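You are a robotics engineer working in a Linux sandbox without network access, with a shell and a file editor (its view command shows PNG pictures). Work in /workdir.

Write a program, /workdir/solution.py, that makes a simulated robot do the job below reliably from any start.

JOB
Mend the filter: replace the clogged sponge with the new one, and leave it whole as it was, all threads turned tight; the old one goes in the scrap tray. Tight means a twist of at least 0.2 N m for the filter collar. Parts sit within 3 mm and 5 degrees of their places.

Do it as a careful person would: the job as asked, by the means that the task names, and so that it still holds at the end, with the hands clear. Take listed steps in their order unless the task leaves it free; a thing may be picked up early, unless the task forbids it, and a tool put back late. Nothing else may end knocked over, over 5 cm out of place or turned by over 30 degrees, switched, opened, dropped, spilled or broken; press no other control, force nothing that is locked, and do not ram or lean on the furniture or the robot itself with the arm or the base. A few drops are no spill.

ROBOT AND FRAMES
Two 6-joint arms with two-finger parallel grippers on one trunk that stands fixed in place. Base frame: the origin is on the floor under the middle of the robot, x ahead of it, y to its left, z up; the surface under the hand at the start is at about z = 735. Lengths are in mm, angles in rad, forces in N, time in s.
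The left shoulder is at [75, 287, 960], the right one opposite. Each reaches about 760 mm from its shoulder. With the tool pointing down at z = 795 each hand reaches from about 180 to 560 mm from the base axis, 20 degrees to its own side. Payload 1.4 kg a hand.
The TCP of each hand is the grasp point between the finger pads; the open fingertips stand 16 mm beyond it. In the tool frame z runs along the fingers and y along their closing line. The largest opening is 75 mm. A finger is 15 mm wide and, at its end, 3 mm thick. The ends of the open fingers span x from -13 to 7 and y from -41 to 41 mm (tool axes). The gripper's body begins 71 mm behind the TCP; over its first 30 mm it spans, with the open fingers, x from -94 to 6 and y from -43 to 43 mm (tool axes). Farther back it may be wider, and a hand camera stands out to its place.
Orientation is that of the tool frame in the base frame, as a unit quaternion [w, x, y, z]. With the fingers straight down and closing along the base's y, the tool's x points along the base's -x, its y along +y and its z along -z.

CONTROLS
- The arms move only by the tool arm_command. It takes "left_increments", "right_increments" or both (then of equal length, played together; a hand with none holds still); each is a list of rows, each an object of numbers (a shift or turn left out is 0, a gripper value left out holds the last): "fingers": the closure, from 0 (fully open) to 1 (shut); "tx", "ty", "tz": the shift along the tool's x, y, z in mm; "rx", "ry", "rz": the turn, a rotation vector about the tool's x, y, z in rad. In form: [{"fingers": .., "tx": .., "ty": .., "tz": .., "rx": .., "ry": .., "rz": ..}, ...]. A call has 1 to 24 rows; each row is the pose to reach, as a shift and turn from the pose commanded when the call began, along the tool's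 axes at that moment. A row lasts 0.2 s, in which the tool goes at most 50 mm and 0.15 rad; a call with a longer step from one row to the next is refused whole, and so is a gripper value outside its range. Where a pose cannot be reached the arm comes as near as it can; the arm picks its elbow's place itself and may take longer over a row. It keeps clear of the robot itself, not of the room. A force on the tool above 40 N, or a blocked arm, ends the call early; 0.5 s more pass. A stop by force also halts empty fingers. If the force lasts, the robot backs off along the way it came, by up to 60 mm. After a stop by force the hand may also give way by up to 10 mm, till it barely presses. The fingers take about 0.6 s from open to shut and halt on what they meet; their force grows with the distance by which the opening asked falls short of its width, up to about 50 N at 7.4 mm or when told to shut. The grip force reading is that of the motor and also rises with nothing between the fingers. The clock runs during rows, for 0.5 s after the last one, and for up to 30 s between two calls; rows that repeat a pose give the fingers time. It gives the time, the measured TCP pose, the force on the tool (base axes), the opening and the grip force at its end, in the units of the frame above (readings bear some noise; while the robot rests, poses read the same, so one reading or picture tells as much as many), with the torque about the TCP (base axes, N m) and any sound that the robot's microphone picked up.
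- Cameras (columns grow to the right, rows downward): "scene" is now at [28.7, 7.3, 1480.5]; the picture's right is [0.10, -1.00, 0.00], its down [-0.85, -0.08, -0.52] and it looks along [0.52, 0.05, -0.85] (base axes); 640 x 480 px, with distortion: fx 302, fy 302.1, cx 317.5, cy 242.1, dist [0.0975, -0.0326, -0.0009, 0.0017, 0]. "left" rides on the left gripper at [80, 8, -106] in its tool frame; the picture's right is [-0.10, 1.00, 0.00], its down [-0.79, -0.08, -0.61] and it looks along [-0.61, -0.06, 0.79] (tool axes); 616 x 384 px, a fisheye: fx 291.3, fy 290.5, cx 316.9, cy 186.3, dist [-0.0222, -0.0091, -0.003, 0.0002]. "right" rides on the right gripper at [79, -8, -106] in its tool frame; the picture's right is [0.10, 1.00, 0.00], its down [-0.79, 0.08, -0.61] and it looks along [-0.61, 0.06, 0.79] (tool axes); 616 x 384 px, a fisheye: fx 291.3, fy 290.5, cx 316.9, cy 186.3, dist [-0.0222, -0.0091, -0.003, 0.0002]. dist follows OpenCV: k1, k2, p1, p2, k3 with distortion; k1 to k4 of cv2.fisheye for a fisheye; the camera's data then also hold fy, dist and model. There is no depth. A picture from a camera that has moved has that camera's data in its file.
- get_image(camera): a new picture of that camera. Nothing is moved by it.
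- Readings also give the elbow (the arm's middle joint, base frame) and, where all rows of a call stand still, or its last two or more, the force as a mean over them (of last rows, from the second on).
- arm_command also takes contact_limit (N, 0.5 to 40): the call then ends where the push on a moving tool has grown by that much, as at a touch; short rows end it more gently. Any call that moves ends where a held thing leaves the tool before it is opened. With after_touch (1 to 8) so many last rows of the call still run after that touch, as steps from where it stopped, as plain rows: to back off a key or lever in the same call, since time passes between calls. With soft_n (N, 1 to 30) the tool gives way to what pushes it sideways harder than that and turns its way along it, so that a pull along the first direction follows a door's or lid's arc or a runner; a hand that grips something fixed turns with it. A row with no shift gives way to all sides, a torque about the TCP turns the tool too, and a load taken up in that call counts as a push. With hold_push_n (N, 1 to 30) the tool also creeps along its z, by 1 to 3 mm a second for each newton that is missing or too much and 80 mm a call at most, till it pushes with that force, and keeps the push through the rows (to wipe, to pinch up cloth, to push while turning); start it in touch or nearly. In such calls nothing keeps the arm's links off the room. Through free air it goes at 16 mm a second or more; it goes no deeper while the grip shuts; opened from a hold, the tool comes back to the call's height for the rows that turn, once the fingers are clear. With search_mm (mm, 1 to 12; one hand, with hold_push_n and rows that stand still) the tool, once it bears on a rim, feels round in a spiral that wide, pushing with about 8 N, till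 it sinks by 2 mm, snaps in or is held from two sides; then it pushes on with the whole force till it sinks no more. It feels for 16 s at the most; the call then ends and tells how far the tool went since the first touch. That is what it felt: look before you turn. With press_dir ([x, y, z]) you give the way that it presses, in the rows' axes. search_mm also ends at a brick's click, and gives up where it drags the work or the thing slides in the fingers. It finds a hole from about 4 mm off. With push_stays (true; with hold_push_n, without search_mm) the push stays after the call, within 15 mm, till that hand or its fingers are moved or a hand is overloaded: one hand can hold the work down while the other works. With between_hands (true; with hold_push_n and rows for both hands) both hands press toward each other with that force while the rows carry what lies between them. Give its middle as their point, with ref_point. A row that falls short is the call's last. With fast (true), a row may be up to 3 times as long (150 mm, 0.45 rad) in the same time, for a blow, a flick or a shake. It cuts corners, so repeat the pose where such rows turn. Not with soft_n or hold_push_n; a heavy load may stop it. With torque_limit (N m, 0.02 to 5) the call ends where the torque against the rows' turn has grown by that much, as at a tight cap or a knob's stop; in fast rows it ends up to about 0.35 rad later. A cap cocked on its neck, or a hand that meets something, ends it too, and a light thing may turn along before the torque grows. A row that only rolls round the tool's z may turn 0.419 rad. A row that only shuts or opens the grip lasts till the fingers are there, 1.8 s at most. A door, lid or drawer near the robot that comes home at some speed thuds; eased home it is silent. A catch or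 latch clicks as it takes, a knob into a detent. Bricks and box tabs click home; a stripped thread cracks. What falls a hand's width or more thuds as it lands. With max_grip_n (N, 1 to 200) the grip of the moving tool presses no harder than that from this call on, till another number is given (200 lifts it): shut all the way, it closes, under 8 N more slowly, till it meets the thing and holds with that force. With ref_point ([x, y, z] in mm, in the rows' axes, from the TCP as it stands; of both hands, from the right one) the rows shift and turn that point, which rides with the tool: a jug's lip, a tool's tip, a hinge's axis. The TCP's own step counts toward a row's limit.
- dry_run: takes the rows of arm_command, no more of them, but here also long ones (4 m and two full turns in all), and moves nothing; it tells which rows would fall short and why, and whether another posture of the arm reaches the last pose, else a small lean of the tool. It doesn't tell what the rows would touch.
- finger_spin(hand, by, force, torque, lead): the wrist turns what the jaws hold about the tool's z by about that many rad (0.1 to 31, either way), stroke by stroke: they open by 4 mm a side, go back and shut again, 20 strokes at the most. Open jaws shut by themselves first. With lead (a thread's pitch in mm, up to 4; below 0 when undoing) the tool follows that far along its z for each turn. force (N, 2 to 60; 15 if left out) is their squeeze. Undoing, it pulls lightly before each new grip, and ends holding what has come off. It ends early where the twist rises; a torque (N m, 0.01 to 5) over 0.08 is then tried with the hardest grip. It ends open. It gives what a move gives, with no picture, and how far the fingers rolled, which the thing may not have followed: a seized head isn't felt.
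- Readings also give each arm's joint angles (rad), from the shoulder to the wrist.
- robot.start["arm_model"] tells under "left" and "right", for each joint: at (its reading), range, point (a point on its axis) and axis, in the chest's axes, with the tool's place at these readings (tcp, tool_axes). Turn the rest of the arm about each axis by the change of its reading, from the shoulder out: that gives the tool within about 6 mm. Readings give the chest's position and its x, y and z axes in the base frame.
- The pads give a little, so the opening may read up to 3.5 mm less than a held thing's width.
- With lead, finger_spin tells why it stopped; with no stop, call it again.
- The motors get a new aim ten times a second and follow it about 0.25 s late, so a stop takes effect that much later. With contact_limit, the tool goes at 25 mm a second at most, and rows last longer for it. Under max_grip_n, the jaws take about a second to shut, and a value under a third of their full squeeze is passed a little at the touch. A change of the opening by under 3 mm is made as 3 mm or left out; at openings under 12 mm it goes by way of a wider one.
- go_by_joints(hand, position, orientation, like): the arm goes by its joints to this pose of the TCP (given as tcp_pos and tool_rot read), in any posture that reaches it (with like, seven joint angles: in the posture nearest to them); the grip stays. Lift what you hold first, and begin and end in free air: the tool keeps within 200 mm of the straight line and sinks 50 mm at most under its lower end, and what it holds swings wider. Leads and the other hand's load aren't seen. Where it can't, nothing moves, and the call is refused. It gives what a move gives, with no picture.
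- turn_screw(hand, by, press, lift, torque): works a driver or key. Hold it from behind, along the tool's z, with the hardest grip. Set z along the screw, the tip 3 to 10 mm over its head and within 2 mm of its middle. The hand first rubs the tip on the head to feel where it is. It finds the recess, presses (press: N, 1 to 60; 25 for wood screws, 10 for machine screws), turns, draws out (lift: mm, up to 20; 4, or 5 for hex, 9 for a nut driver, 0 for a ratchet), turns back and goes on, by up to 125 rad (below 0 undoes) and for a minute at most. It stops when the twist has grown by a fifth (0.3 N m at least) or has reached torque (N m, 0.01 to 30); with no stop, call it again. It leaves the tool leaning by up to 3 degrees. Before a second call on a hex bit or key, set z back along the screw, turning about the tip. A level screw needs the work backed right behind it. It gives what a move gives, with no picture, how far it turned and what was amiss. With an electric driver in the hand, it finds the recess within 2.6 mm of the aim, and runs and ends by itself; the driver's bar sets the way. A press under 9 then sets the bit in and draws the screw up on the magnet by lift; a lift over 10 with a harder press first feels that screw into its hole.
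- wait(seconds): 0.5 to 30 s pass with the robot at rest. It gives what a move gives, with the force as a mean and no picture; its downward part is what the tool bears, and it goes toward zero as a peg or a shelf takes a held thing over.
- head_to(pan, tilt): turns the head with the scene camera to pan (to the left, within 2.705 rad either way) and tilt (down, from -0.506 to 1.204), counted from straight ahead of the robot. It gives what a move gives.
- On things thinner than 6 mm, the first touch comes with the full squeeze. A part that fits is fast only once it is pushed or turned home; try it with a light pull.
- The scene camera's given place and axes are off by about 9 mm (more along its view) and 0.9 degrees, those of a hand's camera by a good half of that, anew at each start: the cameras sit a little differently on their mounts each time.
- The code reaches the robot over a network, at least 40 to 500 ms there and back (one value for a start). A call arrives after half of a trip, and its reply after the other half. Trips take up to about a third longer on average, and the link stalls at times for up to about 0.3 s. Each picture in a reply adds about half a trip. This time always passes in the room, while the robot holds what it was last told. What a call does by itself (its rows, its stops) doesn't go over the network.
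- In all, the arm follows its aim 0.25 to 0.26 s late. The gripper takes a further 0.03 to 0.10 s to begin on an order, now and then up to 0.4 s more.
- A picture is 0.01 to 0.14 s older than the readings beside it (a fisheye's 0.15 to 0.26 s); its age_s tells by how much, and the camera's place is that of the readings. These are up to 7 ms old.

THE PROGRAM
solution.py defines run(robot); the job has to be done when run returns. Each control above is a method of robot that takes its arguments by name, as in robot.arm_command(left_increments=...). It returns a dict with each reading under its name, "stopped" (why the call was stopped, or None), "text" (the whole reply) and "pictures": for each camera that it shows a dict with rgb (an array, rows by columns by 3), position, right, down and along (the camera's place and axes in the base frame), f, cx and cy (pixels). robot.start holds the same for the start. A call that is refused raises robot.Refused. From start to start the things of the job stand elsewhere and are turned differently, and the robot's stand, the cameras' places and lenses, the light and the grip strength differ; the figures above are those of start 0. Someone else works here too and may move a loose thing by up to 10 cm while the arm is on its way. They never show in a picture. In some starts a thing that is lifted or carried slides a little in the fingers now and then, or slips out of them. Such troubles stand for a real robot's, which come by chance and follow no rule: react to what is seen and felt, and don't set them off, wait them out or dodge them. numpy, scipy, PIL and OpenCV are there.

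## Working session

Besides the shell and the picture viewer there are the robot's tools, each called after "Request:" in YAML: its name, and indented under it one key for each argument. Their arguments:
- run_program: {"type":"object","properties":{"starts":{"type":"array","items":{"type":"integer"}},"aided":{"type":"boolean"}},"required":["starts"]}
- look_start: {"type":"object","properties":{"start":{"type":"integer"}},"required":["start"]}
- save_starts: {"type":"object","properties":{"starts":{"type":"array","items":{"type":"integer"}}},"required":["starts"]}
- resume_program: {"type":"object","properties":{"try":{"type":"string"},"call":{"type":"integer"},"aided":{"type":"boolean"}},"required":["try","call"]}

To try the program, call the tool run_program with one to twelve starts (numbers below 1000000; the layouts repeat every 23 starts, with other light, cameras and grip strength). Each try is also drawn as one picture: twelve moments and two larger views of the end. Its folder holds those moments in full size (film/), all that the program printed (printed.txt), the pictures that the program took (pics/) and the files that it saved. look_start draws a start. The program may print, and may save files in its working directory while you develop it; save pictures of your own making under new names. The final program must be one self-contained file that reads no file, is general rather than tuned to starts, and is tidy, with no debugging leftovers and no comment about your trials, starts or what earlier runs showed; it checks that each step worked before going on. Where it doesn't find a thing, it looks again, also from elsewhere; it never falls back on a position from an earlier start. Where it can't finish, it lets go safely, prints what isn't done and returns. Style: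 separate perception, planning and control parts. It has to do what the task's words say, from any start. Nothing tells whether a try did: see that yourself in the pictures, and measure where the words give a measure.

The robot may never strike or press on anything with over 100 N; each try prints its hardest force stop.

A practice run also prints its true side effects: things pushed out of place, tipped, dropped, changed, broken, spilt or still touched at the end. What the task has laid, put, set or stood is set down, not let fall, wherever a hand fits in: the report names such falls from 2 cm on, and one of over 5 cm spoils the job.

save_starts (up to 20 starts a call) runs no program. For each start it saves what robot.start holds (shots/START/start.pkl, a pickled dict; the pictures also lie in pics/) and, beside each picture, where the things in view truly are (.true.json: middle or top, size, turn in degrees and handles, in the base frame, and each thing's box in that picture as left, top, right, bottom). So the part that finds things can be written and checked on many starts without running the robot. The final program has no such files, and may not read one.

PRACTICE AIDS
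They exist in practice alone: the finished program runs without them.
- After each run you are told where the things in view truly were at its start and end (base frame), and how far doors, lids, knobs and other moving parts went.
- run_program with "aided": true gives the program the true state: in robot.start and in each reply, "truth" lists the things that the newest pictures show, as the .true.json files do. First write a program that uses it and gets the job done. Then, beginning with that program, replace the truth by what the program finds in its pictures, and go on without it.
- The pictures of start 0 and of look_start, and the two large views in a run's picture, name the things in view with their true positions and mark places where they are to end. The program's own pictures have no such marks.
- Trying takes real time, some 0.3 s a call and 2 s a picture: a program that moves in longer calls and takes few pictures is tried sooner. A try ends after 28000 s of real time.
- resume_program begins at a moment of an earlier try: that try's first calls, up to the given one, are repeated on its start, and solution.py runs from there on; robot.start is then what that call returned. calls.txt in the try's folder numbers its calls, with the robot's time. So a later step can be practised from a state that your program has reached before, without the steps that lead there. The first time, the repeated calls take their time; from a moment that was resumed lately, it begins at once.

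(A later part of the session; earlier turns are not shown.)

```bash
cd /workdir && cat src/e_planning.py src/f_arm.py
```

```text
# =============================================================================
# Planning: postures, grips and routes
# =============================================================================

class Trouble(Exception):
    """A step went wrong in a way that another attempt may mend."""


REST = np.array([-0.55, -0.25, 1.75, 1.4, 1.57, 0.0])  # folded, and swung out of the other arm's way
STIFFNESS = np.array([80.0, 80.0, 80.0, 10.0, 10.0, 10.0])  # N m of torque to a rad by which a joint's command leads
ROOM = 32.0  # clearance that is wanted round an arm
HOLD_RADIUS = 45.0  # where on the foot's disc the second hand presses
# Tilts of the hand with which each part may be held, the best first.
COLLAR_TILTS = (0.25, 0.12, 0.36)
TUBE_TILTS = (0.18, 0.3, 0.45)
SPONGE_TILTS = (0.25, 0.4, 0.55, 0.7, 0.85, 0.1)


def tool_frame(position, yaw, tilt=0.0, tilt_yaw=None):
    """The tool pointing down with its body toward yaw, its fingers then swung by tilt toward tilt_yaw."""
    upright = turn(UP * yaw) @ np.diag([-1.0, 1.0, -1.0])
    return Pose(position, turn(heading((yaw if tilt_yaw is None else tilt_yaw) - np.pi / 2) * tilt) @ upright)


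def grip_at(height, tilt, inset=3.5):
    """The tool in a part's own frame; the inset puts the part's axis well within the pads."""
    return tool_frame((-inset, 0, height), 0.0, tilt)


def beads(start, end, radius, count):
    return [(*point, radius) for point in np.linspace(start, end, count)]


# Spheres (x, y, z, radius) in tool axes; a finger's y counts from its pad.
FINGER_BEADS = np.array(
    [(2, 1.5, 12, 4), (-4, 1.5, 12, 4), (1, 2.5, 3, 5), (-10, 2.5, 3, 5)] + beads((0, 4, -9), (-19, 4, -9), 6, 3)
    + beads((-2, 7, -23), (-28, 7, -23), 8, 3) + beads((-4, 10, -39), (-48, 10, -39), 11, 4)
    + beads((-6, 13, -56), (-88, 13, -56), 14, 5))
HAND_BEADS = np.array(
    [bead for y in (-31, -10, 10, 31) for bead in beads((-6, y, -73), (-92, y, -73), 13, 5)]
    + [(-82, 0, -94, 18)] + beads((-44, 0, -95), (-44, 0, -175), 33, 4)
    + beads((0, 0, -116), (66, 0, -116), 11, 5) + [(86, 0, -113, 22)])


class Kinematics:
    """An arm's chain of joints, from the robot's own description of it."""

    def __init__(self, model, chest):
        self.used = [i for i, (low, high) in enumerate(model["range"]) if high > low]
        self.home = np.array(model["at"])[self.used]
        self.limits = np.array(model["range"])[self.used]
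        self.points = chest.apply(np.array(model["point"])[self.used])
        self.axes = unit(np.array(model["axis"])[self.used]) @ chest.R.T
        self.tool = chest * Pose(model["tcp"], Rotation.from_matrix(np.array(model["tool_axes"]).T).as_matrix())
        self.shoulder = self.points[0]

    def chain(self, q):
        """The tool's pose, and a point on each joint's axis and that axis."""
        R, shift = np.eye(3), np.zeros(3)
        points, axes = np.empty((6, 3)), np.empty((6, 3))
        for i in range(6):
            points[i], axes[i] = R @ self.points[i] + shift, R @ self.axes[i]
            R = R @ turn(self.axes[i] * (q[i] - self.home[i]))
            shift = points[i] - R @ self.points[i]
        return Pose(shift, R) * self.tool, points, axes

    def forward(self, q):
        return self.chain(q)[0]

    def jacobian(self, q):
        """The TCP's shift and the tool's turn for each joint, as columns."""
        tool, points, axes = self.chain(q)
        return np.cross(axes, tool.p - points).T, axes.T

    def inverse(self, pose, seed):
        """Joint angles that come nearest to the pose, and the miss (mm, with 200 mm to a rad)."""
        q = np.array(seed, float)
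        for _ in range(30):
            tool, points, axes = self.chain(q)
            miss = np.r_[pose.p - tool.p, 200 * rotvec(pose.R @ tool.R.T)]
            if norm(miss) < 0.02:
                break
            jacobian = np.vstack([np.cross(axes, tool.p - points).T, 200 * axes.T])
            step = jacobian.T @ np.linalg.solve(jacobian @ jacobian.T + 30 * np.eye(6), miss)
            moved = np.clip(q + step * min(1.0, 0.5 / np.abs(step).max()), *(self.limits + (-0.12, 0.12)).T)
            if np.abs(moved - q).max() < 1e-5:
                break
            q = moved
        return q, norm(miss)

    def spheres(self, q, opening):
        """Spheres (x, y, z, radius) that cover the hand, the wrist and both long links."""
        tool, points, axes = self.chain(q)
        fingers = FINGER_BEADS + (0, opening / 2, 0, 0)
        hand = np.vstack([fingers, fingers * (1, -1, 1, 1), HAND_BEADS])
        hand[:, :3] = tool.apply(hand[:, :3])
        wrist = tool.apply((-44, 0, -168))
        links = (beads(wrist + 58 * axes[4], wrist + 80 * axes[4], 40, 2)
                 + beads(points[3] - 15 * axes[3], points[3] + 15 * axes[3], 38, 2)
                 + beads(points[3], points[2], 42, 7)[1:] + beads(points[2], points[1], 52, 5)[:-1])
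        return np.vstack([hand, links])


def sphere_gaps(spheres, others):
    return (cdist(spheres[:, :3], others[:, :3]) - others[:, 3]).min(axis=1) - spheres[:, 3]


def cheapest(options, failure):
    """Of options that are (cost, choice), the choice that costs least."""
    cost, choice = min(options, key=lambda option: option[0], default=(np.inf, None))
    if np.isinf(cost):
        raise Trouble(failure)
    return choice


class Planner:
    """Chooses arms, grips, places and routes that are in reach and clear of the scene."""

    def __init__(self, scene, arms):
        self.scene, self.arms = scene, arms

    def other(self, arm):
        return self.arms[arm is self.arms[0]]

    def gaps(self, spheres, ignore, other_spheres):
        """The room round each sphere."""
        centres = spheres[:, :3]
        room = np.min([centres[:, 2] - BOARD_Z] + [solid.distance(centres) for solid in self.scene.solids(*ignore)], axis=0)
        return np.minimum(room - spheres[:, 3], sphere_gaps(spheres, other_spheres) - 8)

    def rate(self, arm, tool, opening, ignore=(), seed=None):
        """The cost of a pose with the other arm at rest (inf if it can't be had), and its joint angles."""
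        azimuth = arm.azimuth(tool.p)
        q, miss = arm.solve(tool, np.array([-arm.side * azimuth, 0.6, 1.6, 0.7, 1.57, 0]) if seed is None else seed)
        margin = np.minimum(q - arm.kinematics.limits[:, 0], arm.kinematics.limits[:, 1] - q).min()
        if miss > 1 or margin < 0.06 or q[2] < 0.5:
            return np.inf, q
        spheres = arm.spheres(q, opening)
        gaps = self.gaps(spheres, ignore, self.other(arm).spheres(REST, FULL_OPENING))
        wanted = np.clip(0.25 * np.linalg.norm(spheres[:, :3] - tool.p, axis=1), 2, ROOM)
        shortages = np.array([(0.2 - margin) / 0.1, (1.0 - q[2]) / 0.25, (wanted - gaps).max() / 8])
        return (float((np.maximum(shortages, 0) ** 2).sum()) if gaps.min() > -1 else np.inf), q

    # --- looking ---

    def viewpoints(self, arm, target, thing=None):
        """Rated joint angles from which the hand's camera sees a point."""
        solids, azimuth = self.scene.solids(thing), arm.azimuth(target)
        corners = target + np.array([(0, 0, 0), (30, 0, 0), (-30, 0, 0), (0, 30, 0), (0, -30, 0)])
        for distance, slant, spin in itertools.product((310, 380, 450), (0.6, 0.73, 0.45, 0.95), (0, -0.5, 0.5, -1, 1, -1.5, 1.5)):
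            eye = target + distance * (UP * np.cos(slant) - heading(azimuth + spin) * np.sin(slant))
            tool = tool_frame(eye, azimuth + spin, max(0.25, slant - 0.5))
            cost, q = self.rate(arm, tool.shifted(-tool.R @ arm.mount.p), FULL_OPENING)
            hidden = np.any([solid.hits(eye, unit(corners - eye))[0] < distance - 30 for solid in solids], axis=0)
            yield cost + 6 * hidden.mean() + distance / 150 + 3 * abs(slant - 0.6) + 0.6 * abs(spin), q

    # --- taking and placing ---

    def stations(self, arm, pose, grip, rise, ignore, opening=FULL_OPENING):
        """Rated frames of a part at a pose, spun about its axis, to hold it by a grip there and rise mm above."""
        if pose.standing:
            azimuth = arm.azimuth(pose.p)
            frames = [(abs(spin), Pose.upright(pose.p, azimuth + spin)) for spin in np.arange(-2.4, 2.41, 0.4)]
        else:
            frames = [(0.0, Pose.along(pose.p, pose.axis) * Pose.upright((0, 0, 0), bearing(pose.axis) + spin))
                      for spin in (0, np.pi)]
        for cost, frame in frames:
            low, q = self.rate(arm, frame * grip, opening, ignore)
            if np.isfinite(low):
                yield 0.7 * cost + low + 0.5 * self.rate(arm, (frame * grip).shifted(UP * rise), opening, ignore, q)[0], frame

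    def station_cost(self, *arguments):
        return min((cost for cost, _ in self.stations(*arguments)), default=np.inf)

    def pick_arguments(self, part):
        """How far the hand rises over a part that it takes, and what it may come close to."""
        if part in self.scene.filter.levels:
            return POST_TOP + 22 - self.scene.filter.levels[part], (self.scene.filter,)
        return 55.0, (part,)

    def transfer(self, part, tilts):
        """The arm and the grip with which a part is best taken and brought to where it belongs, or None."""
        scene, best, least = self.scene, None, np.inf
        if not scene.pose_of(part).standing:
            return None
        for arm, tilt in itertools.product(self.arms, tilts):
            grip = grip_at(part.grip_height, tilt)
            cost = 4 * abs(tilt - tilts[0]) + self.station_cost(arm, scene.pose_of(part), grip, *self.pick_arguments(part))
            if cost < least:
                cost += min((extra for extra, _ in self.deliveries(arm, part, grip)), default=np.inf)
            if cost < least:
                best, least = (arm, grip), cost
        return best

    def deliveries(self, arm, part, grip):
        """Rated frames in which a part, held by a grip, is brought to where it belongs."""
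        scene = self.scene
        if part is scene.old_sponge:
            return self.stations(arm, self.tray_place(arm), grip, 45, (scene.tray, part))
        seat = scene.filter.pose.raised(part.seat)
        if part is scene.collar:
            return [(cost, Pose.upright(seat.p, high)) for cost, (_, high) in self.sweeps(arm, grip)]
        return self.stations(arm, seat, grip, POST_TOP + 25 - part.seat, (scene.filter, part))

    def tray_place(self, arm):
        middle = level(self.scene.tray.pose.p) + UP * (BOARD_Z + TRAY_FLOOR)
        way = level(middle - arm.kinematics.shoulder)
        return Pose(middle - unit(way) * np.clip(norm(way) - 560, 0, 14))

    def free_places(self, arm, part, count=10):
        """Rated poses on the board to stand a part, well away from all else."""
        points = self.scene.floor_points(20.0, -45.0)
        room = np.min([solid.distance(points + UP * height) for solid in self.scene.solids(part) for height in (5, 140)],
                      axis=0)
        reach = np.linalg.norm(level(points - arm.kinematics.shoulder), axis=1)
        way = np.linalg.norm(points - self.scene.filter.pose.p, axis=1)
        cost = (np.maximum(105 - room, 0) / 22) ** 2 + (np.abs(reach - 370) / 110) ** 2 + way / 250
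        return [(cost[i], Pose(points[i])) for i in np.argsort(cost)[:3 * count:3]]

    def parking(self, arm, part, grip, count=10):
        """Rated frames in which a part, held by a grip, can be stood on the board."""
        return [(cost + extra, frame) for cost, place in self.free_places(arm, part, count)
                for extra, frame in self.stations(arm, place, grip, 50, (part,))]

    def landings(self, arm, part, grip, lying):
        """Rated frames in which to leave a part: upright, leaning so little that it rocks upright, or handily lying."""
        topple = np.arctan2(part.radius, part.height / 2)
        for cost, place in self.free_places(arm, part, 3):
            for lean in np.array([0, 0.28, 0.55] if lying else [0]) * topple * np.sign(grip.axis[0]):
                leaning = Pose(UP * part.radius * abs(np.sin(lean)), turn((0, lean, 0)))
                for extra, frame in self.stations(arm, place, leaning * grip, 50, (part,)):
                    yield cost + extra + 3 * abs(lean) / topple, frame * leaning
            for away in (-1.9, 1.9, np.pi) if lying else ():
                axis = heading(arm.azimuth(place.p) + away)
                pose = Pose.along(place.p + UP * part.radius - axis * part.height / 2, axis)
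                for extra, frame in self.stations(arm, pose, grip, 50, (part,)):
                    yield cost + extra + 18, frame

    def rearrangement(self, part):
        """For a part that lies or is hard to get at: the arm and grip to move it with, and its frames from and to."""
        pose = self.scene.pose_of(part)
        if pose.standing:
            poses, heights, tilts = [pose], [part.grip_height], np.arange(-0.9, 1.1, 0.15)
        else:
            poses = [pose] + [Pose.along(pose.apply(UP * part.height), -pose.axis)] * part.reversible
            heights, tilts = (0.55 * part.height, 0.78 * part.height), np.outer((-1, 1), np.arange(0.7, 2.4, 0.15)).ravel()
        picks = []
        for arm, height, tilt in itertools.product(self.arms, heights, tilts):
            grip = grip_at(height, tilt, 2.0 if pose.standing else np.sign(tilt) * max(18 - part.shape[-1][0], 0))
            cost, frame = min((option for pose in poses for option in self.stations(arm, pose, grip, *self.pick_arguments(part))),
                              key=lambda option: option[0], default=(np.inf, None))
            picks.append((cost + 1.5 * abs(tilt), arm, grip, frame))
        options = [(np.inf, None)]
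        for cost, arm, grip, frame in sorted(picks, key=lambda option: option[0]):
            if cost < min(option[0] for option in options) - 2:
                options += [(cost + extra, (arm, grip, frame, landing))
                            for extra, landing in self.landings(arm, part, grip, not pose.standing)]
        return cheapest(options, f"no hand can get at the {part.name}")

    # --- work on the filter ---

    def overreach(self, points):
        """By how much a filter at these points is too far off for both hands to work on it."""
        reach = [np.linalg.norm(level(points - arm.kinematics.shoulder), axis=-1) for arm in self.arms]
        return np.maximum(np.minimum(*reach) - 480, np.maximum(*reach) - 610)

    def removal(self):
        """For bringing the filter nearer: the arm, its grip, the filter's frame, and the way to a free place."""
        foot = self.scene.filter
        ways = level(self.scene.floor_points(10.0, -60.0) - foot.pose.p)
        room = np.min([solid.distance(foot.pose.p + share * ways + UP * 5) for solid in self.scene.solids(foot)
                       for share in (0.5, 1.0)], axis=0)
        way = ways[np.argmin(np.linalg.norm(ways, axis=1) + 4 * np.maximum(self.overreach(foot.pose.p + ways) + 14, 0)
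                             + 2 * np.maximum(85 - room, 0))]
        options = []
< truncated lines 278-335 >
...which a hand can swing the collar."""
        collar, foot = self.scene.collar, self.scene.filter
        yaws = arm.azimuth(foot.pose.p) + np.arange(-1.75, 1.76, 0.25)
        down, up = ([self.rate(arm, Pose.upright(foot.pose.p + UP * height, yaw) * grip, 62.0, (foot, collar))[0] for yaw in yaws]
                    for height in (collar.seat + 2, POST_TOP + 22))
        return [(max(down[first:last + 1]) + 0.2 * (up[first] + up[last]) + 16 / (yaws[last] - yaws[first]), (yaws[first], yaws[last]))
                for first, last in itertools.combinations(range(len(yaws)), 2) if last - first >= 5]

    def strokes(self, arms):
        """For turning the collar: the arm, its grip, and the yaws between which it can sweep."""
        options = []
        for arm, tilt in itertools.product(arms, COLLAR_TILTS):
            grip = grip_at(self.scene.collar.grip_height, tilt)
            options += [(cost + 8 * abs(tilt - COLLAR_TILTS[0]), (arm, grip, *yaws)) for cost, yaws in self.sweeps(arm, grip)]
        return cheapest(options, "no hand can turn the collar")

    # --- routes ---

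    def detours(self, arm, q):
        """Ways out of a posture: up or to the arm's own side, folding the arm, or both."""
        def fold(q, share):
            return q + share * np.r_[0, (REST - q)[1:]]

        ways = [[], [fold(q, 0.4)], [fold(q, 1.0)]]
        for shift in ((0, 0, 60), (0, 0, 130), (0, 110 * arm.side, 15)):
            raised, miss = arm.solve(arm.pose_at(q).shifted(shift), q)
            limits = arm.kinematics.limits
            if miss < 1 and raised[2] > 0.5 and (raised > limits[:, 0] + 0.04).all() and (raised < limits[:, 1] - 0.04).all():
                ways += [[raised], [raised, fold(raised, 0.6)]]
        return ways

    def route(self, arm, goal, opening):
        """Joint angles, a row apart, from where the arm is to a goal."""
        other = self.other(arm)
        other_spheres = np.vstack([other.spheres(q, other.opening) for q in (other.q, other.q + other.lead)])

        def room(q):
            return self.gaps(arm.spheres(q, opening), (), other_spheres).min()

        def rows(corners):
            path = [corners[0]]
            for start, end in zip(corners, corners[1:]):
                shift, angle = arm.pose_at(start).gap(arm.pose_at(end))
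                path += list(np.linspace(start, end, int(max(shift / 34, angle / 0.11, np.abs(end - start).max() / 0.12)) + 2)[1:])
            return path

        ends = [(arm.pose_at(q).p, room(q)) for q in (arm.q, goal)]
        paths = sorted((rows([arm.q] + out + back[::-1] + [goal])
                        for out in self.detours(arm, arm.q) for back in self.detours(arm, goal)), key=len)
        best, least = paths[0], np.inf
        for path in paths:
            shortage = 0.0
            for q in path[1:-1]:
                tcp = arm.pose_at(q).p
                wanted = min([ROOM] + [gap - 1 + 0.15 * norm(tcp - end) for end, gap in ends])
                shortage = max(shortage, wanted - room(q))
                if shortage >= least:
                    break
            if shortage < least:
                best, least = path, shortage
            if least <= 0:
                break
        return best[1:]


# =============================================================================
# Control: the arms
# =============================================================================

# How far each joint's command has to lead before friction lets it follow (rad).
DEAD_BAND = np.array([0.008, 0.021, 0.022, 0.022, 0.016, 0.014])
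SENSES = np.array(list(itertools.product((-1, 1), repeat=6)))
ROW_SHIFT, ROW_TURN, MAX_ROWS = 45.0, 0.14, 24


class Stopped(Trouble):
    """The robot ended a move early."""


class Link:
    """The robot's controls, keeping the newest readings."""

    def __init__(self, robot):
        self.robot = robot
        self.readings = dict(robot.start)
        self.sounds = ""
        self.arms = (Arm(self, "left"), Arm(self, "right"))

    def call(self, control, **arguments):
        try:
            reply = getattr(self.robot, control)(**arguments)
        except self.robot.Refused as refusal:
            raise Trouble(f"{control} was refused: {refusal}") from refusal
        self.readings.update(reply)
        self.sounds += " ".join(re.findall(r"heard:.*", reply["text"]))
        if "time" in reply:
            for arm in self.arms:
                arm.read()
        return reply

    def picture(self, camera):
        return self.call("get_image", camera=camera)["pictures"][camera]

    def play(self, plans, fingers=None, **options):
        """Command the joint angles that plans gives for each arm, in turn."""
        arms, spaced = list(plans), []
        last = np.array([arm.q + arm.lead for arm in arms])
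        for command in np.stack([plans[arm] for arm in arms], axis=1):
            steps = [arm.kinematics.forward(a).gap(arm.kinematics.forward(b)) for arm, a, b in zip(arms, last, command)]
            count = int(1.1 * np.max(np.array(steps) / (ROW_SHIFT, ROW_TURN))) + 1
            spaced += list(np.linspace(last, command, count + 1)[1:])
            last = command
        part = np.array_split(spaced, (len(spaced) - 1) // MAX_ROWS + 1)[0]
        rows = {f"{arm.name}_increments": arm.rows(part[:, i], fingers) for i, arm in enumerate(arms)}
        reply = self.call("arm_command", **rows, **options)
        short = re.search(r"as far as the arm can: row (\d+)", reply["text"])
        done = int(short.group(1)) if short else len(part)
        for i, arm in enumerate(arms):
            arm.lead = part[done - 1, i] - arm.q
        if reply["stopped"]:
            for arm in self.arms:
                arm.lead = np.zeros(6)
            # Foam that gives way in the grip is taken for lost, though the fingers are still round it.
            lost = re.search(r"row (\d+).*left the tool", reply["stopped"])
            if not lost or arms[0].opening < 30:
                raise Stopped(reply["stopped"])
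            done = int(lost.group(1))
        elif short:
            raise Stopped("a pose was out of reach")
        if done < len(spaced):
            self.play({arm: np.array(spaced)[done:, i] for i, arm in enumerate(arms)}, fingers, **options)


class Arm:
    """One arm: calibrated poses, and moves that make up for its joints' friction."""

    def __init__(self, link, name):
        start = link.robot.start
        self.link, self.name = link, name
        self.side = 1 if name == "left" else -1
        chest = Pose(start["chest position"], np.array(start["chest axes"]).T)
        self.kinematics = Kinematics(start["arm_model"][name], chest)
        self.offset = np.zeros(6)  # true joint angles minus read ones
        self.shift = np.zeros(3)  # from the arm's own reckoning to the scene's frame
        self.lead = np.zeros(6)  # commanded joint angles minus read ones
        self.load = self.grip = None  # the part that it carries, and the tool in that part's frame
        self.q = None
        self.read()
        picture = start["pictures"][name]
        axes = np.column_stack([picture["right"], picture["down"], picture["along"]])
        self.nominal_mount = self.tool.inverse() * Pose(picture["position"], Rotation.from_matrix(axes).as_matrix())
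        self.mount = self.nominal_mount
        self.finger_shots = [(picture, self.opening)]
        self.sightings = []

    # --- state ---

    def read(self):
        readings = self.link.readings
        w, x, y, z = readings[f"{self.name}_tool_rot"]
        tool = Pose(readings[f"{self.name}_tcp_pos"], Rotation.from_quat([x, y, z, w]).as_matrix())
        q = self.kinematics.inverse(tool, np.array(readings[f"{self.name}_joint angles"])[self.kinematics.used])[0]
        if self.q is not None:
            self.lead = self.lead - (q - self.q)
        self.q = q
        self.opening = float(readings[f"{self.name}_grip_width"])
        self.torque = np.array(readings[f"{self.name}_ft_torque"])

    def pose_at(self, q):
        return self.kinematics.forward(q + self.offset).shifted(self.shift)

    @property
    def tool(self):
        return self.pose_at(self.q)

    @property
    def load_pose(self):
        return self.tool * self.grip.inverse()

    def azimuth(self, point):
        return bearing(point - self.kinematics.shoulder)

    def solve(self, pose, seed=None):
        """Read joint angles that put the tool at this pose, and by how much they miss it."""
        q, miss = self.kinematics.inverse(pose.shifted(-self.shift), (self.q if seed is None else seed) + self.offset)
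        return q - self.offset, miss

    def spheres(self, q, opening):
        """Spheres that cover the arm and its load."""
        spheres = self.kinematics.spheres(q + self.offset, opening) + (*self.shift, 0)
        if not self.load:
            return spheres
        rims = [UP * height + radius * heading(yaw) for radius, low, high, _ in self.load.shape
                for height in (low, high) for yaw in np.arange(0, 6.2, np.pi / 4)]
        points = (self.pose_at(q) * self.grip.inverse()).apply(rims + [(0, 0, 0)])
        return np.vstack([spheres, np.column_stack([points, np.zeros(len(points))])])

    def straining(self, force, q):
        """The lead of each joint that makes the tool exert a force (N)."""
        return force @ self.kinematics.jacobian(q + self.offset)[0] / 1000 / STIFFNESS

    # --- the hand's camera ---

    def view(self):
        picture = self.link.picture(self.name)
        if len(self.finger_shots) < 3 and self.opening > 70 and not self.load:
            self.finger_shots.append((picture, self.opening))
            mount, found = calibrate_mount(self.nominal_mount, self.finger_shots)
            if found > 0.5:
                self.mount = mount
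        tool = self.tool
        return View(picture, tool * self.mount, Gripper(tool, self.opening))

    def calibrate(self, pose, lean_error, height_error):
        """Refine the joint offsets from a thing that was just seen at pose and stands upright on the board.

        Returns its pose as the refined arm sees it.
        """
        in_tool = self.tool.inverse() * pose
        self.sightings = self.sightings[-29:] + [(self.q, in_tool, np.array([lean_error, lean_error, height_error]))]

        def misfit(offset):
            rows = [offset / 0.035]
            for age, (q, seen, error) in enumerate(reversed(self.sightings)):
                placed = self.kinematics.forward(q + offset) * seen
                rows.append(np.r_[placed.axis[:2], placed.p[2] - BOARD_Z] / error / (1 + 0.15 * age))
            return np.concatenate(rows)

        for _ in range(4 if len(self.sightings) == 1 else 2):
            here = misfit(self.offset)
            jacobian = np.column_stack([(misfit(self.offset + 1e-4 * e) - here) / 1e-4 for e in np.eye(6)])
            weighted = jacobian.T / (1 + (here / 3) ** 2)
            self.offset = self.offset - np.linalg.solve(weighted @ jacobian, weighted @ here)
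        return self.tool * in_tool

    # --- motion ---

    def rows(self, commands, fingers):
        """Commanded joint angles as the rows of one call."""
        origin = self.kinematics.forward(self.q + self.lead).inverse()
        rows = []
        for command in commands:
            step = origin * self.kinematics.forward(command)
            row = dict(zip(("tx", "ty", "tz", "rx", "ry", "rz"), map(float, np.r_[step.p, rotvec(step.R)])))
            if fingers is not None:
                row["fingers"] = float(np.clip(1 - fingers / FULL_OPENING, 0, 1))
            rows.append(row)
        return rows

    def play(self, commands, fingers=None, **options):
        self.link.play({self: commands}, fingers, **options)

    def trace(self, poses):
        """Joint angles for a run of poses."""
        path = [self.q]
        for pose in poses:
            q, miss = self.solve(pose, path[-1])
            if miss > 3:
                raise Trouble(f"the {self.name} hand can't reach its pose")
            path.append(q)
        return path[1:]

    def follow(self, path, fingers=None):
        """Run along these joint angles through free air, leading each joint by its dead band."""
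        path = np.vstack([self.q, path])
        lead, commands = np.clip(self.lead, -DEAD_BAND, DEAD_BAND), []
        for i in range(1, len(path)):
            ahead = path[min(i + 1, len(path) - 1)] - path[max(i - 2, 0)]
            lead = np.where(np.abs(ahead) > 0.15 * DEAD_BAND, np.sign(ahead) * DEAD_BAND, lead)
            commands.append(path[i] + lead)
        self.play(commands + [commands[-1]] * 2 + [path[-1] + 0.3 * lead], fingers)

    def move(self, pose, pace=25.0, fingers=None):
        """Go straight to a pose, pace mm to a row."""
        origin = self.tool
        shift, angle = origin.gap(pose)
        shares = np.linspace(0, 1, int(max(shift, 250 * angle) / pace) + 2)[1:]
        self.follow(self.trace(origin.toward(pose, share) for share in shares), fingers)

    def _descent(self, q):
        """Joint steps for a short way straight down on which every joint slides."""
        shifts, turns = self.kinematics.jacobian(q + self.offset)
        jacobian = np.vstack([shifts, 100 * turns])
        straight = np.linalg.solve(jacobian.T @ jacobian + 300 * np.eye(6), -16 * shifts[2])
        steps = SENSES * np.maximum(SENSES * straight, 1.3 * DEAD_BAND)
        errors = (steps - straight) @ jacobian.T * (1, 1, 0.4, 1, 1, 1)
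        return steps[np.linalg.norm(errors, axis=1).argmin()]

    def settle(self, pose, tolerance=1.0, blocked=12.0):
        """Come down on a pose from a little above, all joints sliding, till the readings agree with it.

        A tool that stays more than blocked mm over the pose is taken to rest on something and isn't driven harder.
        """
        goal = self.trace([pose])[0]
        step = self._descent(goal)
        band = np.sign(step) * DEAD_BAND
        for _ in range(3):
            shift, angle = self.tool.gap(pose)
            if shift < tolerance and angle < 0.015 * tolerance:
                return
            down = np.linspace(goal - step - band, goal + band, 4)
            self.play([down[0], *down, down[-1], down[-1], goal + 0.3 * band])
            if self.tool.p[2] - pose.p[2] < blocked:
                self.lead = 0.3 * band

    def bear(self, path, force, **options):
        """Run along these joint angles while the tool exerts a force."""
        commands = []
        for i, q in enumerate(path):
            ahead = path[min(i + 1, len(path) - 1)] - path[max(i - 1, 0)]
            commands.append(q + np.clip(ahead / 0.3, -DEAD_BAND, DEAD_BAND) + self.straining(force, q))
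        self.play(commands + [commands[-1]], **options)

    def relax(self, fingers=None):
        """Take all strain off the joints."""
        self.play([self.q] * 2, fingers)

    def set_fingers(self, opening, squeeze=200.0):
        self.play([self.q + self.lead] * 2, opening, max_grip_n=squeeze)
```

```bash
cd /workdir && sed -n 272,340p src/e_planning.py
```

```text
        ways = level(self.scene.floor_points(10.0, -60.0) - foot.pose.p)
        room = np.min([solid.distance(foot.pose.p + share * ways + UP * 5) for solid in self.scene.solids(foot)
                       for share in (0.5, 1.0)], axis=0)
        way = ways[np.argmin(np.linalg.norm(ways, axis=1) + 4 * np.maximum(self.overreach(foot.pose.p + ways) + 14, 0)
                             + 2 * np.maximum(85 - room, 0))]
        options = []
        for arm, tilt in itertools.product(self.arms, np.arange(0.2, 1.0, 0.12)):
            grip = grip_at(foot.handle[0], tilt)
            options += [(cost + 3 * tilt + self.rate(arm, frame.shifted(way) * grip, FULL_OPENING, (foot,))[0], (arm, grip, frame, way))
                        for cost, frame in self.stations(arm, foot.pose, grip, 50, (foot,))]
        return cheapest(options, "the filter is out of reach")

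    @staticmethod
    def softness(arm, q):
        """How far the command has to lead the TCP for each newton of upright force (mm)."""
        shifts, _ = arm.kinematics.jacobian(q + arm.offset)
        return norm(shifts @ arm.straining(UP, q))

    def holds(self, arm):
        """Rated poses, in the foot's frame, with the shut fingertips on the foot's disc."""
        foot = self.scene.filter
        azimuth = arm.azimuth(foot.pose.p)
        stack = Body(foot.shape[1:], foot.pose)
        for side, lean, skew, spin in itertools.product(np.arange(-1.8, 1.81, 0.45), (0.42, 0.55, 0.68), (-0.65, 0, 0.65),
                                                        np.arange(-1.6, 1.61, 0.8)):
            tip = UP * FOOT[0][2] - heading(azimuth + side) * HOLD_RADIUS
            hold = tool_frame(tip, azimuth + spin, lean, azimuth + side + skew).raised(-TIP_REACH)
            cost, q = self.rate(arm, hold.shifted(foot.pose.p), 0.0, (foot,))
            if np.isfinite(cost):
                spheres = arm.spheres(q, 0.0)
                gaps = stack.distance(spheres[:, :3]) - spheres[:, 3]
                wanted = np.clip(0.2 * np.linalg.norm(spheres[:, :3] - foot.pose.p - tip, axis=1), 4, 14)
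                if gaps.min() > 3:
                    yield cost + self.softness(arm, q) + max((wanted - gaps).max() / 3, 0) ** 2, hold, q

    def pulls(self, arm):
        """Rated frames and grips for pulling the tube off."""
        tube = self.scene.tube
        for tilt in TUBE_TILTS:
            grip = grip_at(tube.grip_height, tilt)
            for cost, frame in self.stations(arm, self.scene.pose_of(tube), grip, 60, (self.scene.filter,), 45.0):
                q = self.rate(arm, frame * grip, 45.0)[1]
                yield cost + self.softness(arm, q), frame, grip, q

    def tug(self, shunned):
        """For pulling the tube: the holding arm and its pose on the foot, and the pulling arm's frame and grip."""
        options = []
        for holder in self.arms:
            puller = self.other(holder)
            holds = sorted(self.holds(holder), key=lambda option: option[0])[:60]
            pulls = sorted(self.pulls(puller), key=lambda option: option[0])[:12]
            holding = [np.vstack([holder.spheres(q + holder.straining(-UP * push, q), 0.0) for push in (0, 25)])
                       for _, _, q in holds]
            for pull_cost, frame, grip, q in pulls:
                pulling = np.vstack([puller.spheres(q + puller.straining(UP * pull, q), 45.0) for pull in (0, 35)])
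                for (hold_cost, hold, _), spheres in zip(holds, holding):
                    gap = sphere_gaps(spheres, pulling).min()
                    again = sum(arm is holder and hold.gap(tried)[1] < 0.4 for arm, tried in shunned)
                    cost = pull_cost + hold_cost + max((ROOM - gap) / 10, 0) ** 2 + 3 * again
                    options.append((cost if gap > 5 else np.inf, (holder, hold, frame, grip)))
        return cheapest(options, "the two hands can't both get at the filter")

    def sweeps(self, arm, grip):
        """Rated pairs of yaws between which a hand can swing the collar."""
        collar, foot = self.scene.collar, self.scene.filter
        yaws = arm.azimuth(foot.pose.p) + np.arange(-1.75, 1.76, 0.25)
        down, up = ([self.rate(arm, Pose.upright(foot.pose.p + UP * height, yaw) * grip, 62.0, (foot, collar))[0] for yaw in yaws]
                    for height in (collar.seat + 2, POST_TOP + 22))
        return [(max(down[first:last + 1]) + 0.2 * (up[first] + up[last]) + 16 / (yaws[last] - yaws[first]), (yaws[first], yaws[last]))
```

```bash
cd /workdir && cat src/g_handling.py
```

```text
# =============================================================================
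# Control: looking, taking and setting down
# =============================================================================

WIDE_REACH = 135.0  # how far from its last place a thing is looked for at first
SOFT_SQUEEZE = 2.0  # N; any harder, and a sponge pinches the post
DRIFT = 14.0  # a thing that shows this near its last place hasn't moved: the arm's reckoning has


class Handler:
    """What both arms can do with any part, with a look before and a check after."""

    def __init__(self, link):
        self.link, self.arms = link, link.arms
        self.scene = Scene()
        self.planner = Planner(self.scene, self.arms)

    # --- getting about ---

    def fold(self):
        for arm in self.arms:
            for goal in (np.r_[arm.q[0], REST[1:]], REST):
                arm.follow(np.linspace(arm.q, goal, int(np.abs(goal - arm.q).max() / 0.11) + 2)[1:], FULL_OPENING)

    def travel(self, arm, goal, opening=None):
        arm.follow(self.planner.route(arm, goal, max(arm.opening, opening or 0.0)), opening)
        arm.lead = np.clip(arm.lead, -DEAD_BAND, DEAD_BAND)

    def travel_to(self, arm, tool, opening=None):
        q = self.planner.rate(arm, tool, arm.opening)[1]
        if arm.pose_at(q).gap(tool)[0] > 15:
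            raise Trouble(f"the {arm.name} hand can't reach its pose")
        self.travel(arm, np.clip(q, *(arm.kinematics.limits + (0.04, -0.04)).T), opening)

    def rest(self, arm):
        if np.abs(arm.q - REST).max() > 0.1:
            self.travel(arm, REST, None if arm.load else FULL_OPENING)

    def make_way(self, arm):
        self.rest(self.planner.other(arm))

    # --- looking ---

    def survey(self):
        """Find the board and all on it."""
        scene, board = self.scene, None
        pan, tilt = self.link.readings["head pan, tilt"]
        for turned in (0.0, 0.5, -0.5):
            if turned:
                self.link.call("head_to", pan=pan + turned, tilt=tilt)
            view = View(self.link.picture("scene"))
            board = find_board(view)
            if board:
                break
        if board is None:
            raise Trouble("the work board isn't in sight")
        scene.place_board(board)
        for thing in (scene.filter, scene.new_sponge):
            self.spot(view, thing)
        tray = find_tray(view, scene, scene.floor_points(10.0))[0]
        if tray:
            scene.place_tray(tray)

    def spot(self, view, thing):
        """Note where a thing shows in a picture from afar, if it does."""
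        body = find_anywhere(view, self.scene, thing)
        if body:
            sight = body.middle - view.pose.p
            height = BOARD_Z + (body.height / 2 if body.pose.standing else body.radius)
            place = body.pose.shifted(sight * (height - body.middle[2]) / sight[2])
            thing.pose = Pose(level(place.p) + UP * BOARD_Z) if body.pose.standing else place
        return body is not None

    def occluders(self, arm, thing):
        load = [Body(arm.load.shape, arm.load_pose)] if arm.load else []
        return self.scene.solids(thing, self.scene.tray) + load

    def sight(self, arm, thing, reach=10.0, touched=False, view=None):
        """Measure a thing's pose with a hand's camera. Returns the picture, or None if it doesn't show there."""
        view = view or arm.view()
        others, shifts = self.occluders(arm, thing), plane_grid(reach, reach, 3.0 if reach < 40 else 5.0)
        shifts = shifts[self.scene.over_board(thing.middle + shifts, 50.0)]
        body = find_body(view, thing.shape, [thing.pose], shifts, others, 12.0 if reach > 12 else 5.0)
        if body is None and reach > 40:
            body = find_body(view, thing.shape, thing.resting_poses(thing.pose.apply(UP * thing.height / 2)), shifts, others)
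        if body is None or abs(body.middle[2] - thing.middle[2]) > 45:
            return None
        if not body.pose.standing:
            thing.pose = body.pose
            return view
        first = not arm.sightings
        seen = arm.calibrate(body.pose, 0.008 if thing is self.scene.filter else 0.03, 1.5)
        pose = Pose(seen.apply(UP * body.seen_height) - UP * body.seen_height)
        error = level(thing.pose.p - pose.p)
        if not touched and thing.pose.standing and norm(error) < (2.8 * DRIFT if first else DRIFT):
            arm.shift, pose = arm.shift + error, pose.shifted(error)
        thing.pose = pose
        view.pose, view.gripper.pose = arm.tool * arm.mount, arm.tool
        return view

    def resight(self, arm, thing, reach=10.0, touched=False):
        """Measure a thing's pose anew from nearby, looking further afield if it has gone."""
        view = arm.view()
        for width in (reach, WIDE_REACH):
            if self.sight(arm, thing, width, touched, view):
                return view
        raise Trouble(f"the {thing.name} isn't where it was")

    def look_at(self, arm, target, thing=None):
        self.make_way(arm)
        self.travel(arm, cheapest(self.planner.viewpoints(arm, target, thing), "there is no place to look from"),
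                    None if arm.load else FULL_OPENING)

    def nearest_arm(self, target, thing=None):
        """The free arm that has the best view of a point."""
        return cheapest([(cost, arm) for arm in self.arms if not arm.load
                         for cost, _ in self.planner.viewpoints(arm, target, thing)], "there is no place to look from")

    def inspect(self, arm, thing):
        """Go and measure a thing, searching for it if it isn't near its last place."""
        for _ in range(2):
            if thing.pose is not None:
                self.look_at(arm, thing.middle, thing)
                view = self.sight(arm, thing, WIDE_REACH)
                if view:
                    return view
            self.search(thing)
        raise Trouble(f"the {thing.name} can't be made out")

    def outlooks(self):
        """Pictures of the board: by the head's camera, then by the hands' from several places."""
        for arm in self.arms:
            self.rest(arm)
        yield View(self.link.picture("scene"))
        for x, y in ((-130, -150), (-130, 150), (-230, 0), (0, -230), (0, 230), (-250, -250), (-250, 250)):
            target = self.scene.board.apply((x, y, 20))
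            try:
                arm = self.nearest_arm(target)
            except Trouble:
                continue
            self.look_at(arm, target)
            yield arm.view()

    def search(self, thing):
        thing.pose = None
        if not any(self.spot(view, thing) for view in self.outlooks()):
            raise Trouble(f"the {thing.name} is nowhere in sight")

    def inspect_tray(self, arm):
        scene = self.scene
        if arm and scene.tray:
            self.look_at(arm, scene.tray.pose.p, scene.tray)
            if self.sight_tray(arm.view(), WIDE_REACH):
                return
        scene.tray = None
        for view in self.outlooks():
            tray = find_tray(view, scene, scene.floor_points(10.0))[0]
            if tray:
                return scene.place_tray(tray)
        raise Trouble("the scrap tray is nowhere in sight")

    def sight_tray(self, view, reach):
        scene = self.scene
        tray = find_tray(view, scene, plane_grid(reach, reach, 10.0) + level(scene.tray.pose.p) + UP * BOARD_Z)[0]
        if tray:
            scene.place_tray(tray)
        return tray is not None

    # --- taking ---

    def reach_for(self, arm, part, frame, grip, opening):
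        """Bring the open fingers round a part, following it if it has moved. Returns the part's frame."""
        host = self.scene.host_of(part)
        rise = (part.height if frame.standing else part.radius) + TIP_REACH + 18 - ((frame * grip).p - frame.p)[2]
        for _ in range(3):
            was = frame
            self.travel_to(arm, (frame * grip).shifted(UP * rise), opening)
            self.resight(arm, host, 24.0)
            frame = frame.laid_on(self.facing(part, frame))
            if frame.gap(was)[1] > 0.5 or frame.gap(was)[0] > 45:
                raise Trouble(f"the {part.name} was moved")
            if frame.gap(was)[0] < 15:
                break
        arm.move((frame * grip).shifted(UP * 14), 12.0)
        for _ in range(2):
            arm.settle(frame * grip, 1.5)
            if not self.sight(arm, host, 6.0, touched=True):
                break
            frame = frame.laid_on(self.facing(part, frame))
            if arm.tool.gap(frame * grip)[0] < 2.5:
                break
        return frame

    def facing(self, part, frame):
        """A part's pose, taken from the end that a frame starts at."""
        pose = self.scene.pose_of(part)
        if part.reversible and np.dot(pose.axis, frame.axis) < 0:
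            return Pose.along(pose.apply(UP * part.height), -pose.axis)
        return pose

    def clasp(self, arm, part, width=None):
        if part.soft:
            arm.set_fingers(part.grip_width, SOFT_SQUEEZE)
            return
        arm.set_fingers(0.0)
        if abs(arm.opening - (width or part.grip_width)) > 9:
            raise Trouble(f"the fingers missed the {part.name}")

    def hold(self, arm, part, frame):
        """Note that a hand now carries a part, which it took at frame."""
        in_tool = arm.tool.inverse() * frame
        axis = unit(in_tool.axis * (1, 0, 1))
        centred = Pose(in_tool.p * (1, 0, 1), np.column_stack([np.cross((0, 1, 0), axis), (0, 1, 0), axis]))
        self.scene.filter.remove(part)
        self.scene.carried.add(part)
        arm.load, arm.grip = part, centred.inverse()

    def let_go(self, arm, opening=FULL_OPENING):
        arm.set_fingers(opening)
        self.unload(arm)

    def unload(self, arm):
        if arm.load:
            arm.load.pose = arm.load_pose
            self.scene.carried.discard(arm.load)
            arm.load = arm.grip = None

    def still_holds(self, arm, view=None):
        part = arm.load
        if not part.soft:
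            return arm.opening > part.grip_width - 12
        view = view or arm.view()
        probes = view.project(arm.tool.apply([plane_grid(10, 10, 5.0) + UP * depth for depth in (0, TIP_REACH)]))
        return view.sample(view.share(part.shape[0][3]), probes).mean(axis=1).max() > 0.3

    def check_load(self, arm, view=None, doubt=3.5):
        """Make sure that a hand still has its part, and note how far that has slid in the fingers."""
        part, was, view = arm.load, arm.load_pose, view or arm.view()
        if not self.still_holds(arm, view):
            raise Trouble(f"the {part.name} slipped out of the fingers")
        body = find_held(view, part, was, arm.opening)
        if body and (norm(body.pose.p - was.p) > doubt or angle_between(body.pose.axis, was.axis) > 0.1):
            self.hold(arm, part, body.pose)

    def clear_post(self, arm):
        """Lift the carried part till it is well over the post."""
        for _ in range(3):
            short = self.scene.filter.pose.p[2] + POST_TOP + 14 - arm.load_pose.p[2]
            if short > 0:
                arm.move(arm.tool.shifted(UP * (short + 13)), 7.0)
            self.check_load(arm)
            if arm.load_pose.p[2] > self.scene.filter.pose.p[2] + POST_TOP + 12:
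                return
        raise Trouble(f"the {arm.load.name} doesn't come off the post")

    def take(self, arm, part, grip, frame=None):
        """Pick a part up, from the board or off the post."""
        scene = self.scene
        on_post = part in scene.filter.levels
        rise, ignore = self.planner.pick_arguments(part)
        frame = frame or cheapest(self.planner.stations(arm, scene.pose_of(part), grip, rise, ignore),
                                  f"the {part.name} is out of reach")
        self.make_way(arm)
        frame = self.reach_for(arm, part, frame, grip, min(FULL_OPENING, part.grip_width + 30))
        self.clasp(arm, part)
        self.hold(arm, part, frame)
        if on_post:
            return self.clear_post(arm)
        arm.move(arm.tool.shifted(UP * rise), 7.0)
        self.check_load(arm)

    def rearrange(self, part):
        """Stand up a part that lies, or move one to where it is easier to take."""
        arm, grip, frame, landing = self.planner.rearrangement(part)
        self.inspect(arm, self.scene.host_of(part))
        self.take(arm, part, grip, frame.laid_on(self.facing(part, frame)))
        self.set_down(arm, landing)
        self.resight(arm, part, 40.0, touched=True)

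    def fetch(self, part, tilts):
        """Have a hand hold a part so that it can deliver it. Returns that arm and the frame to deliver it in."""
        scene = self.scene
        for _ in range(7):
            arm = self.carrier(part)
            if arm:
                cost, frame = min(self.planner.deliveries(arm, part, arm.grip), key=lambda option: option[0], default=(np.inf, None))
                if np.isfinite(cost):
                    return arm, frame
                self.park(arm)
            if scene.pose_of(part) is None:
                self.search(part)
            host, plan = scene.host_of(part), self.planner.transfer(part, tilts)
            arm = plan[0] if plan else self.nearest_arm(host.middle, host)
            self.inspect(arm, host)
            plan = self.planner.transfer(part, tilts)
            if plan is None:
                self.rearrange(part)
                continue
            if plan[0] is not arm:
                self.inspect(plan[0], host)
            self.take(plan[0], part, plan[1])
        raise Trouble(f"the {part.name} couldn't be picked up")

    def carrier(self, part):
        return next((arm for arm in self.arms if arm.load is part), None)

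    # --- setting down ---

    def set_down(self, arm, frame, rise=35.0):
        """Leave the carried part at a frame on the board or in the tray, and draw the hand away."""
        part = arm.load
        self.travel_to(arm, (frame * arm.grip).shifted(UP * rise))
        self.check_load(arm)
        arm.move((frame * arm.grip).shifted(UP * 14), 10.0)
        arm.move((frame * arm.grip).shifted(-UP * 5), 3.0)
        arm.relax()
        self.let_go(arm, min(FULL_OPENING, part.grip_width + 30))
        if frame.axis[2] > 0.5:
            part.pose = Pose(level(part.pose.p) + UP * min(frame.p[2], BOARD_Z + TRAY_FLOOR))
        top = max(part.pose.apply(UP * part.height)[2], BOARD_Z + 2 * part.radius)
        arm.move(arm.tool.shifted(UP * (top + TIP_REACH + 20 - arm.tool.p[2])), 12.0)

    def park(self, arm):
        """Stand the carried part on a free place of the board."""
        part = arm.load
        self.make_way(arm)
        self.set_down(arm, cheapest(self.planner.parking(arm, part, arm.grip) or self.planner.landings(arm, part, arm.grip, True),
                                    f"there is no room for the {part.name}"))
        self.resight(arm, part, 24.0, touched=True)
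```

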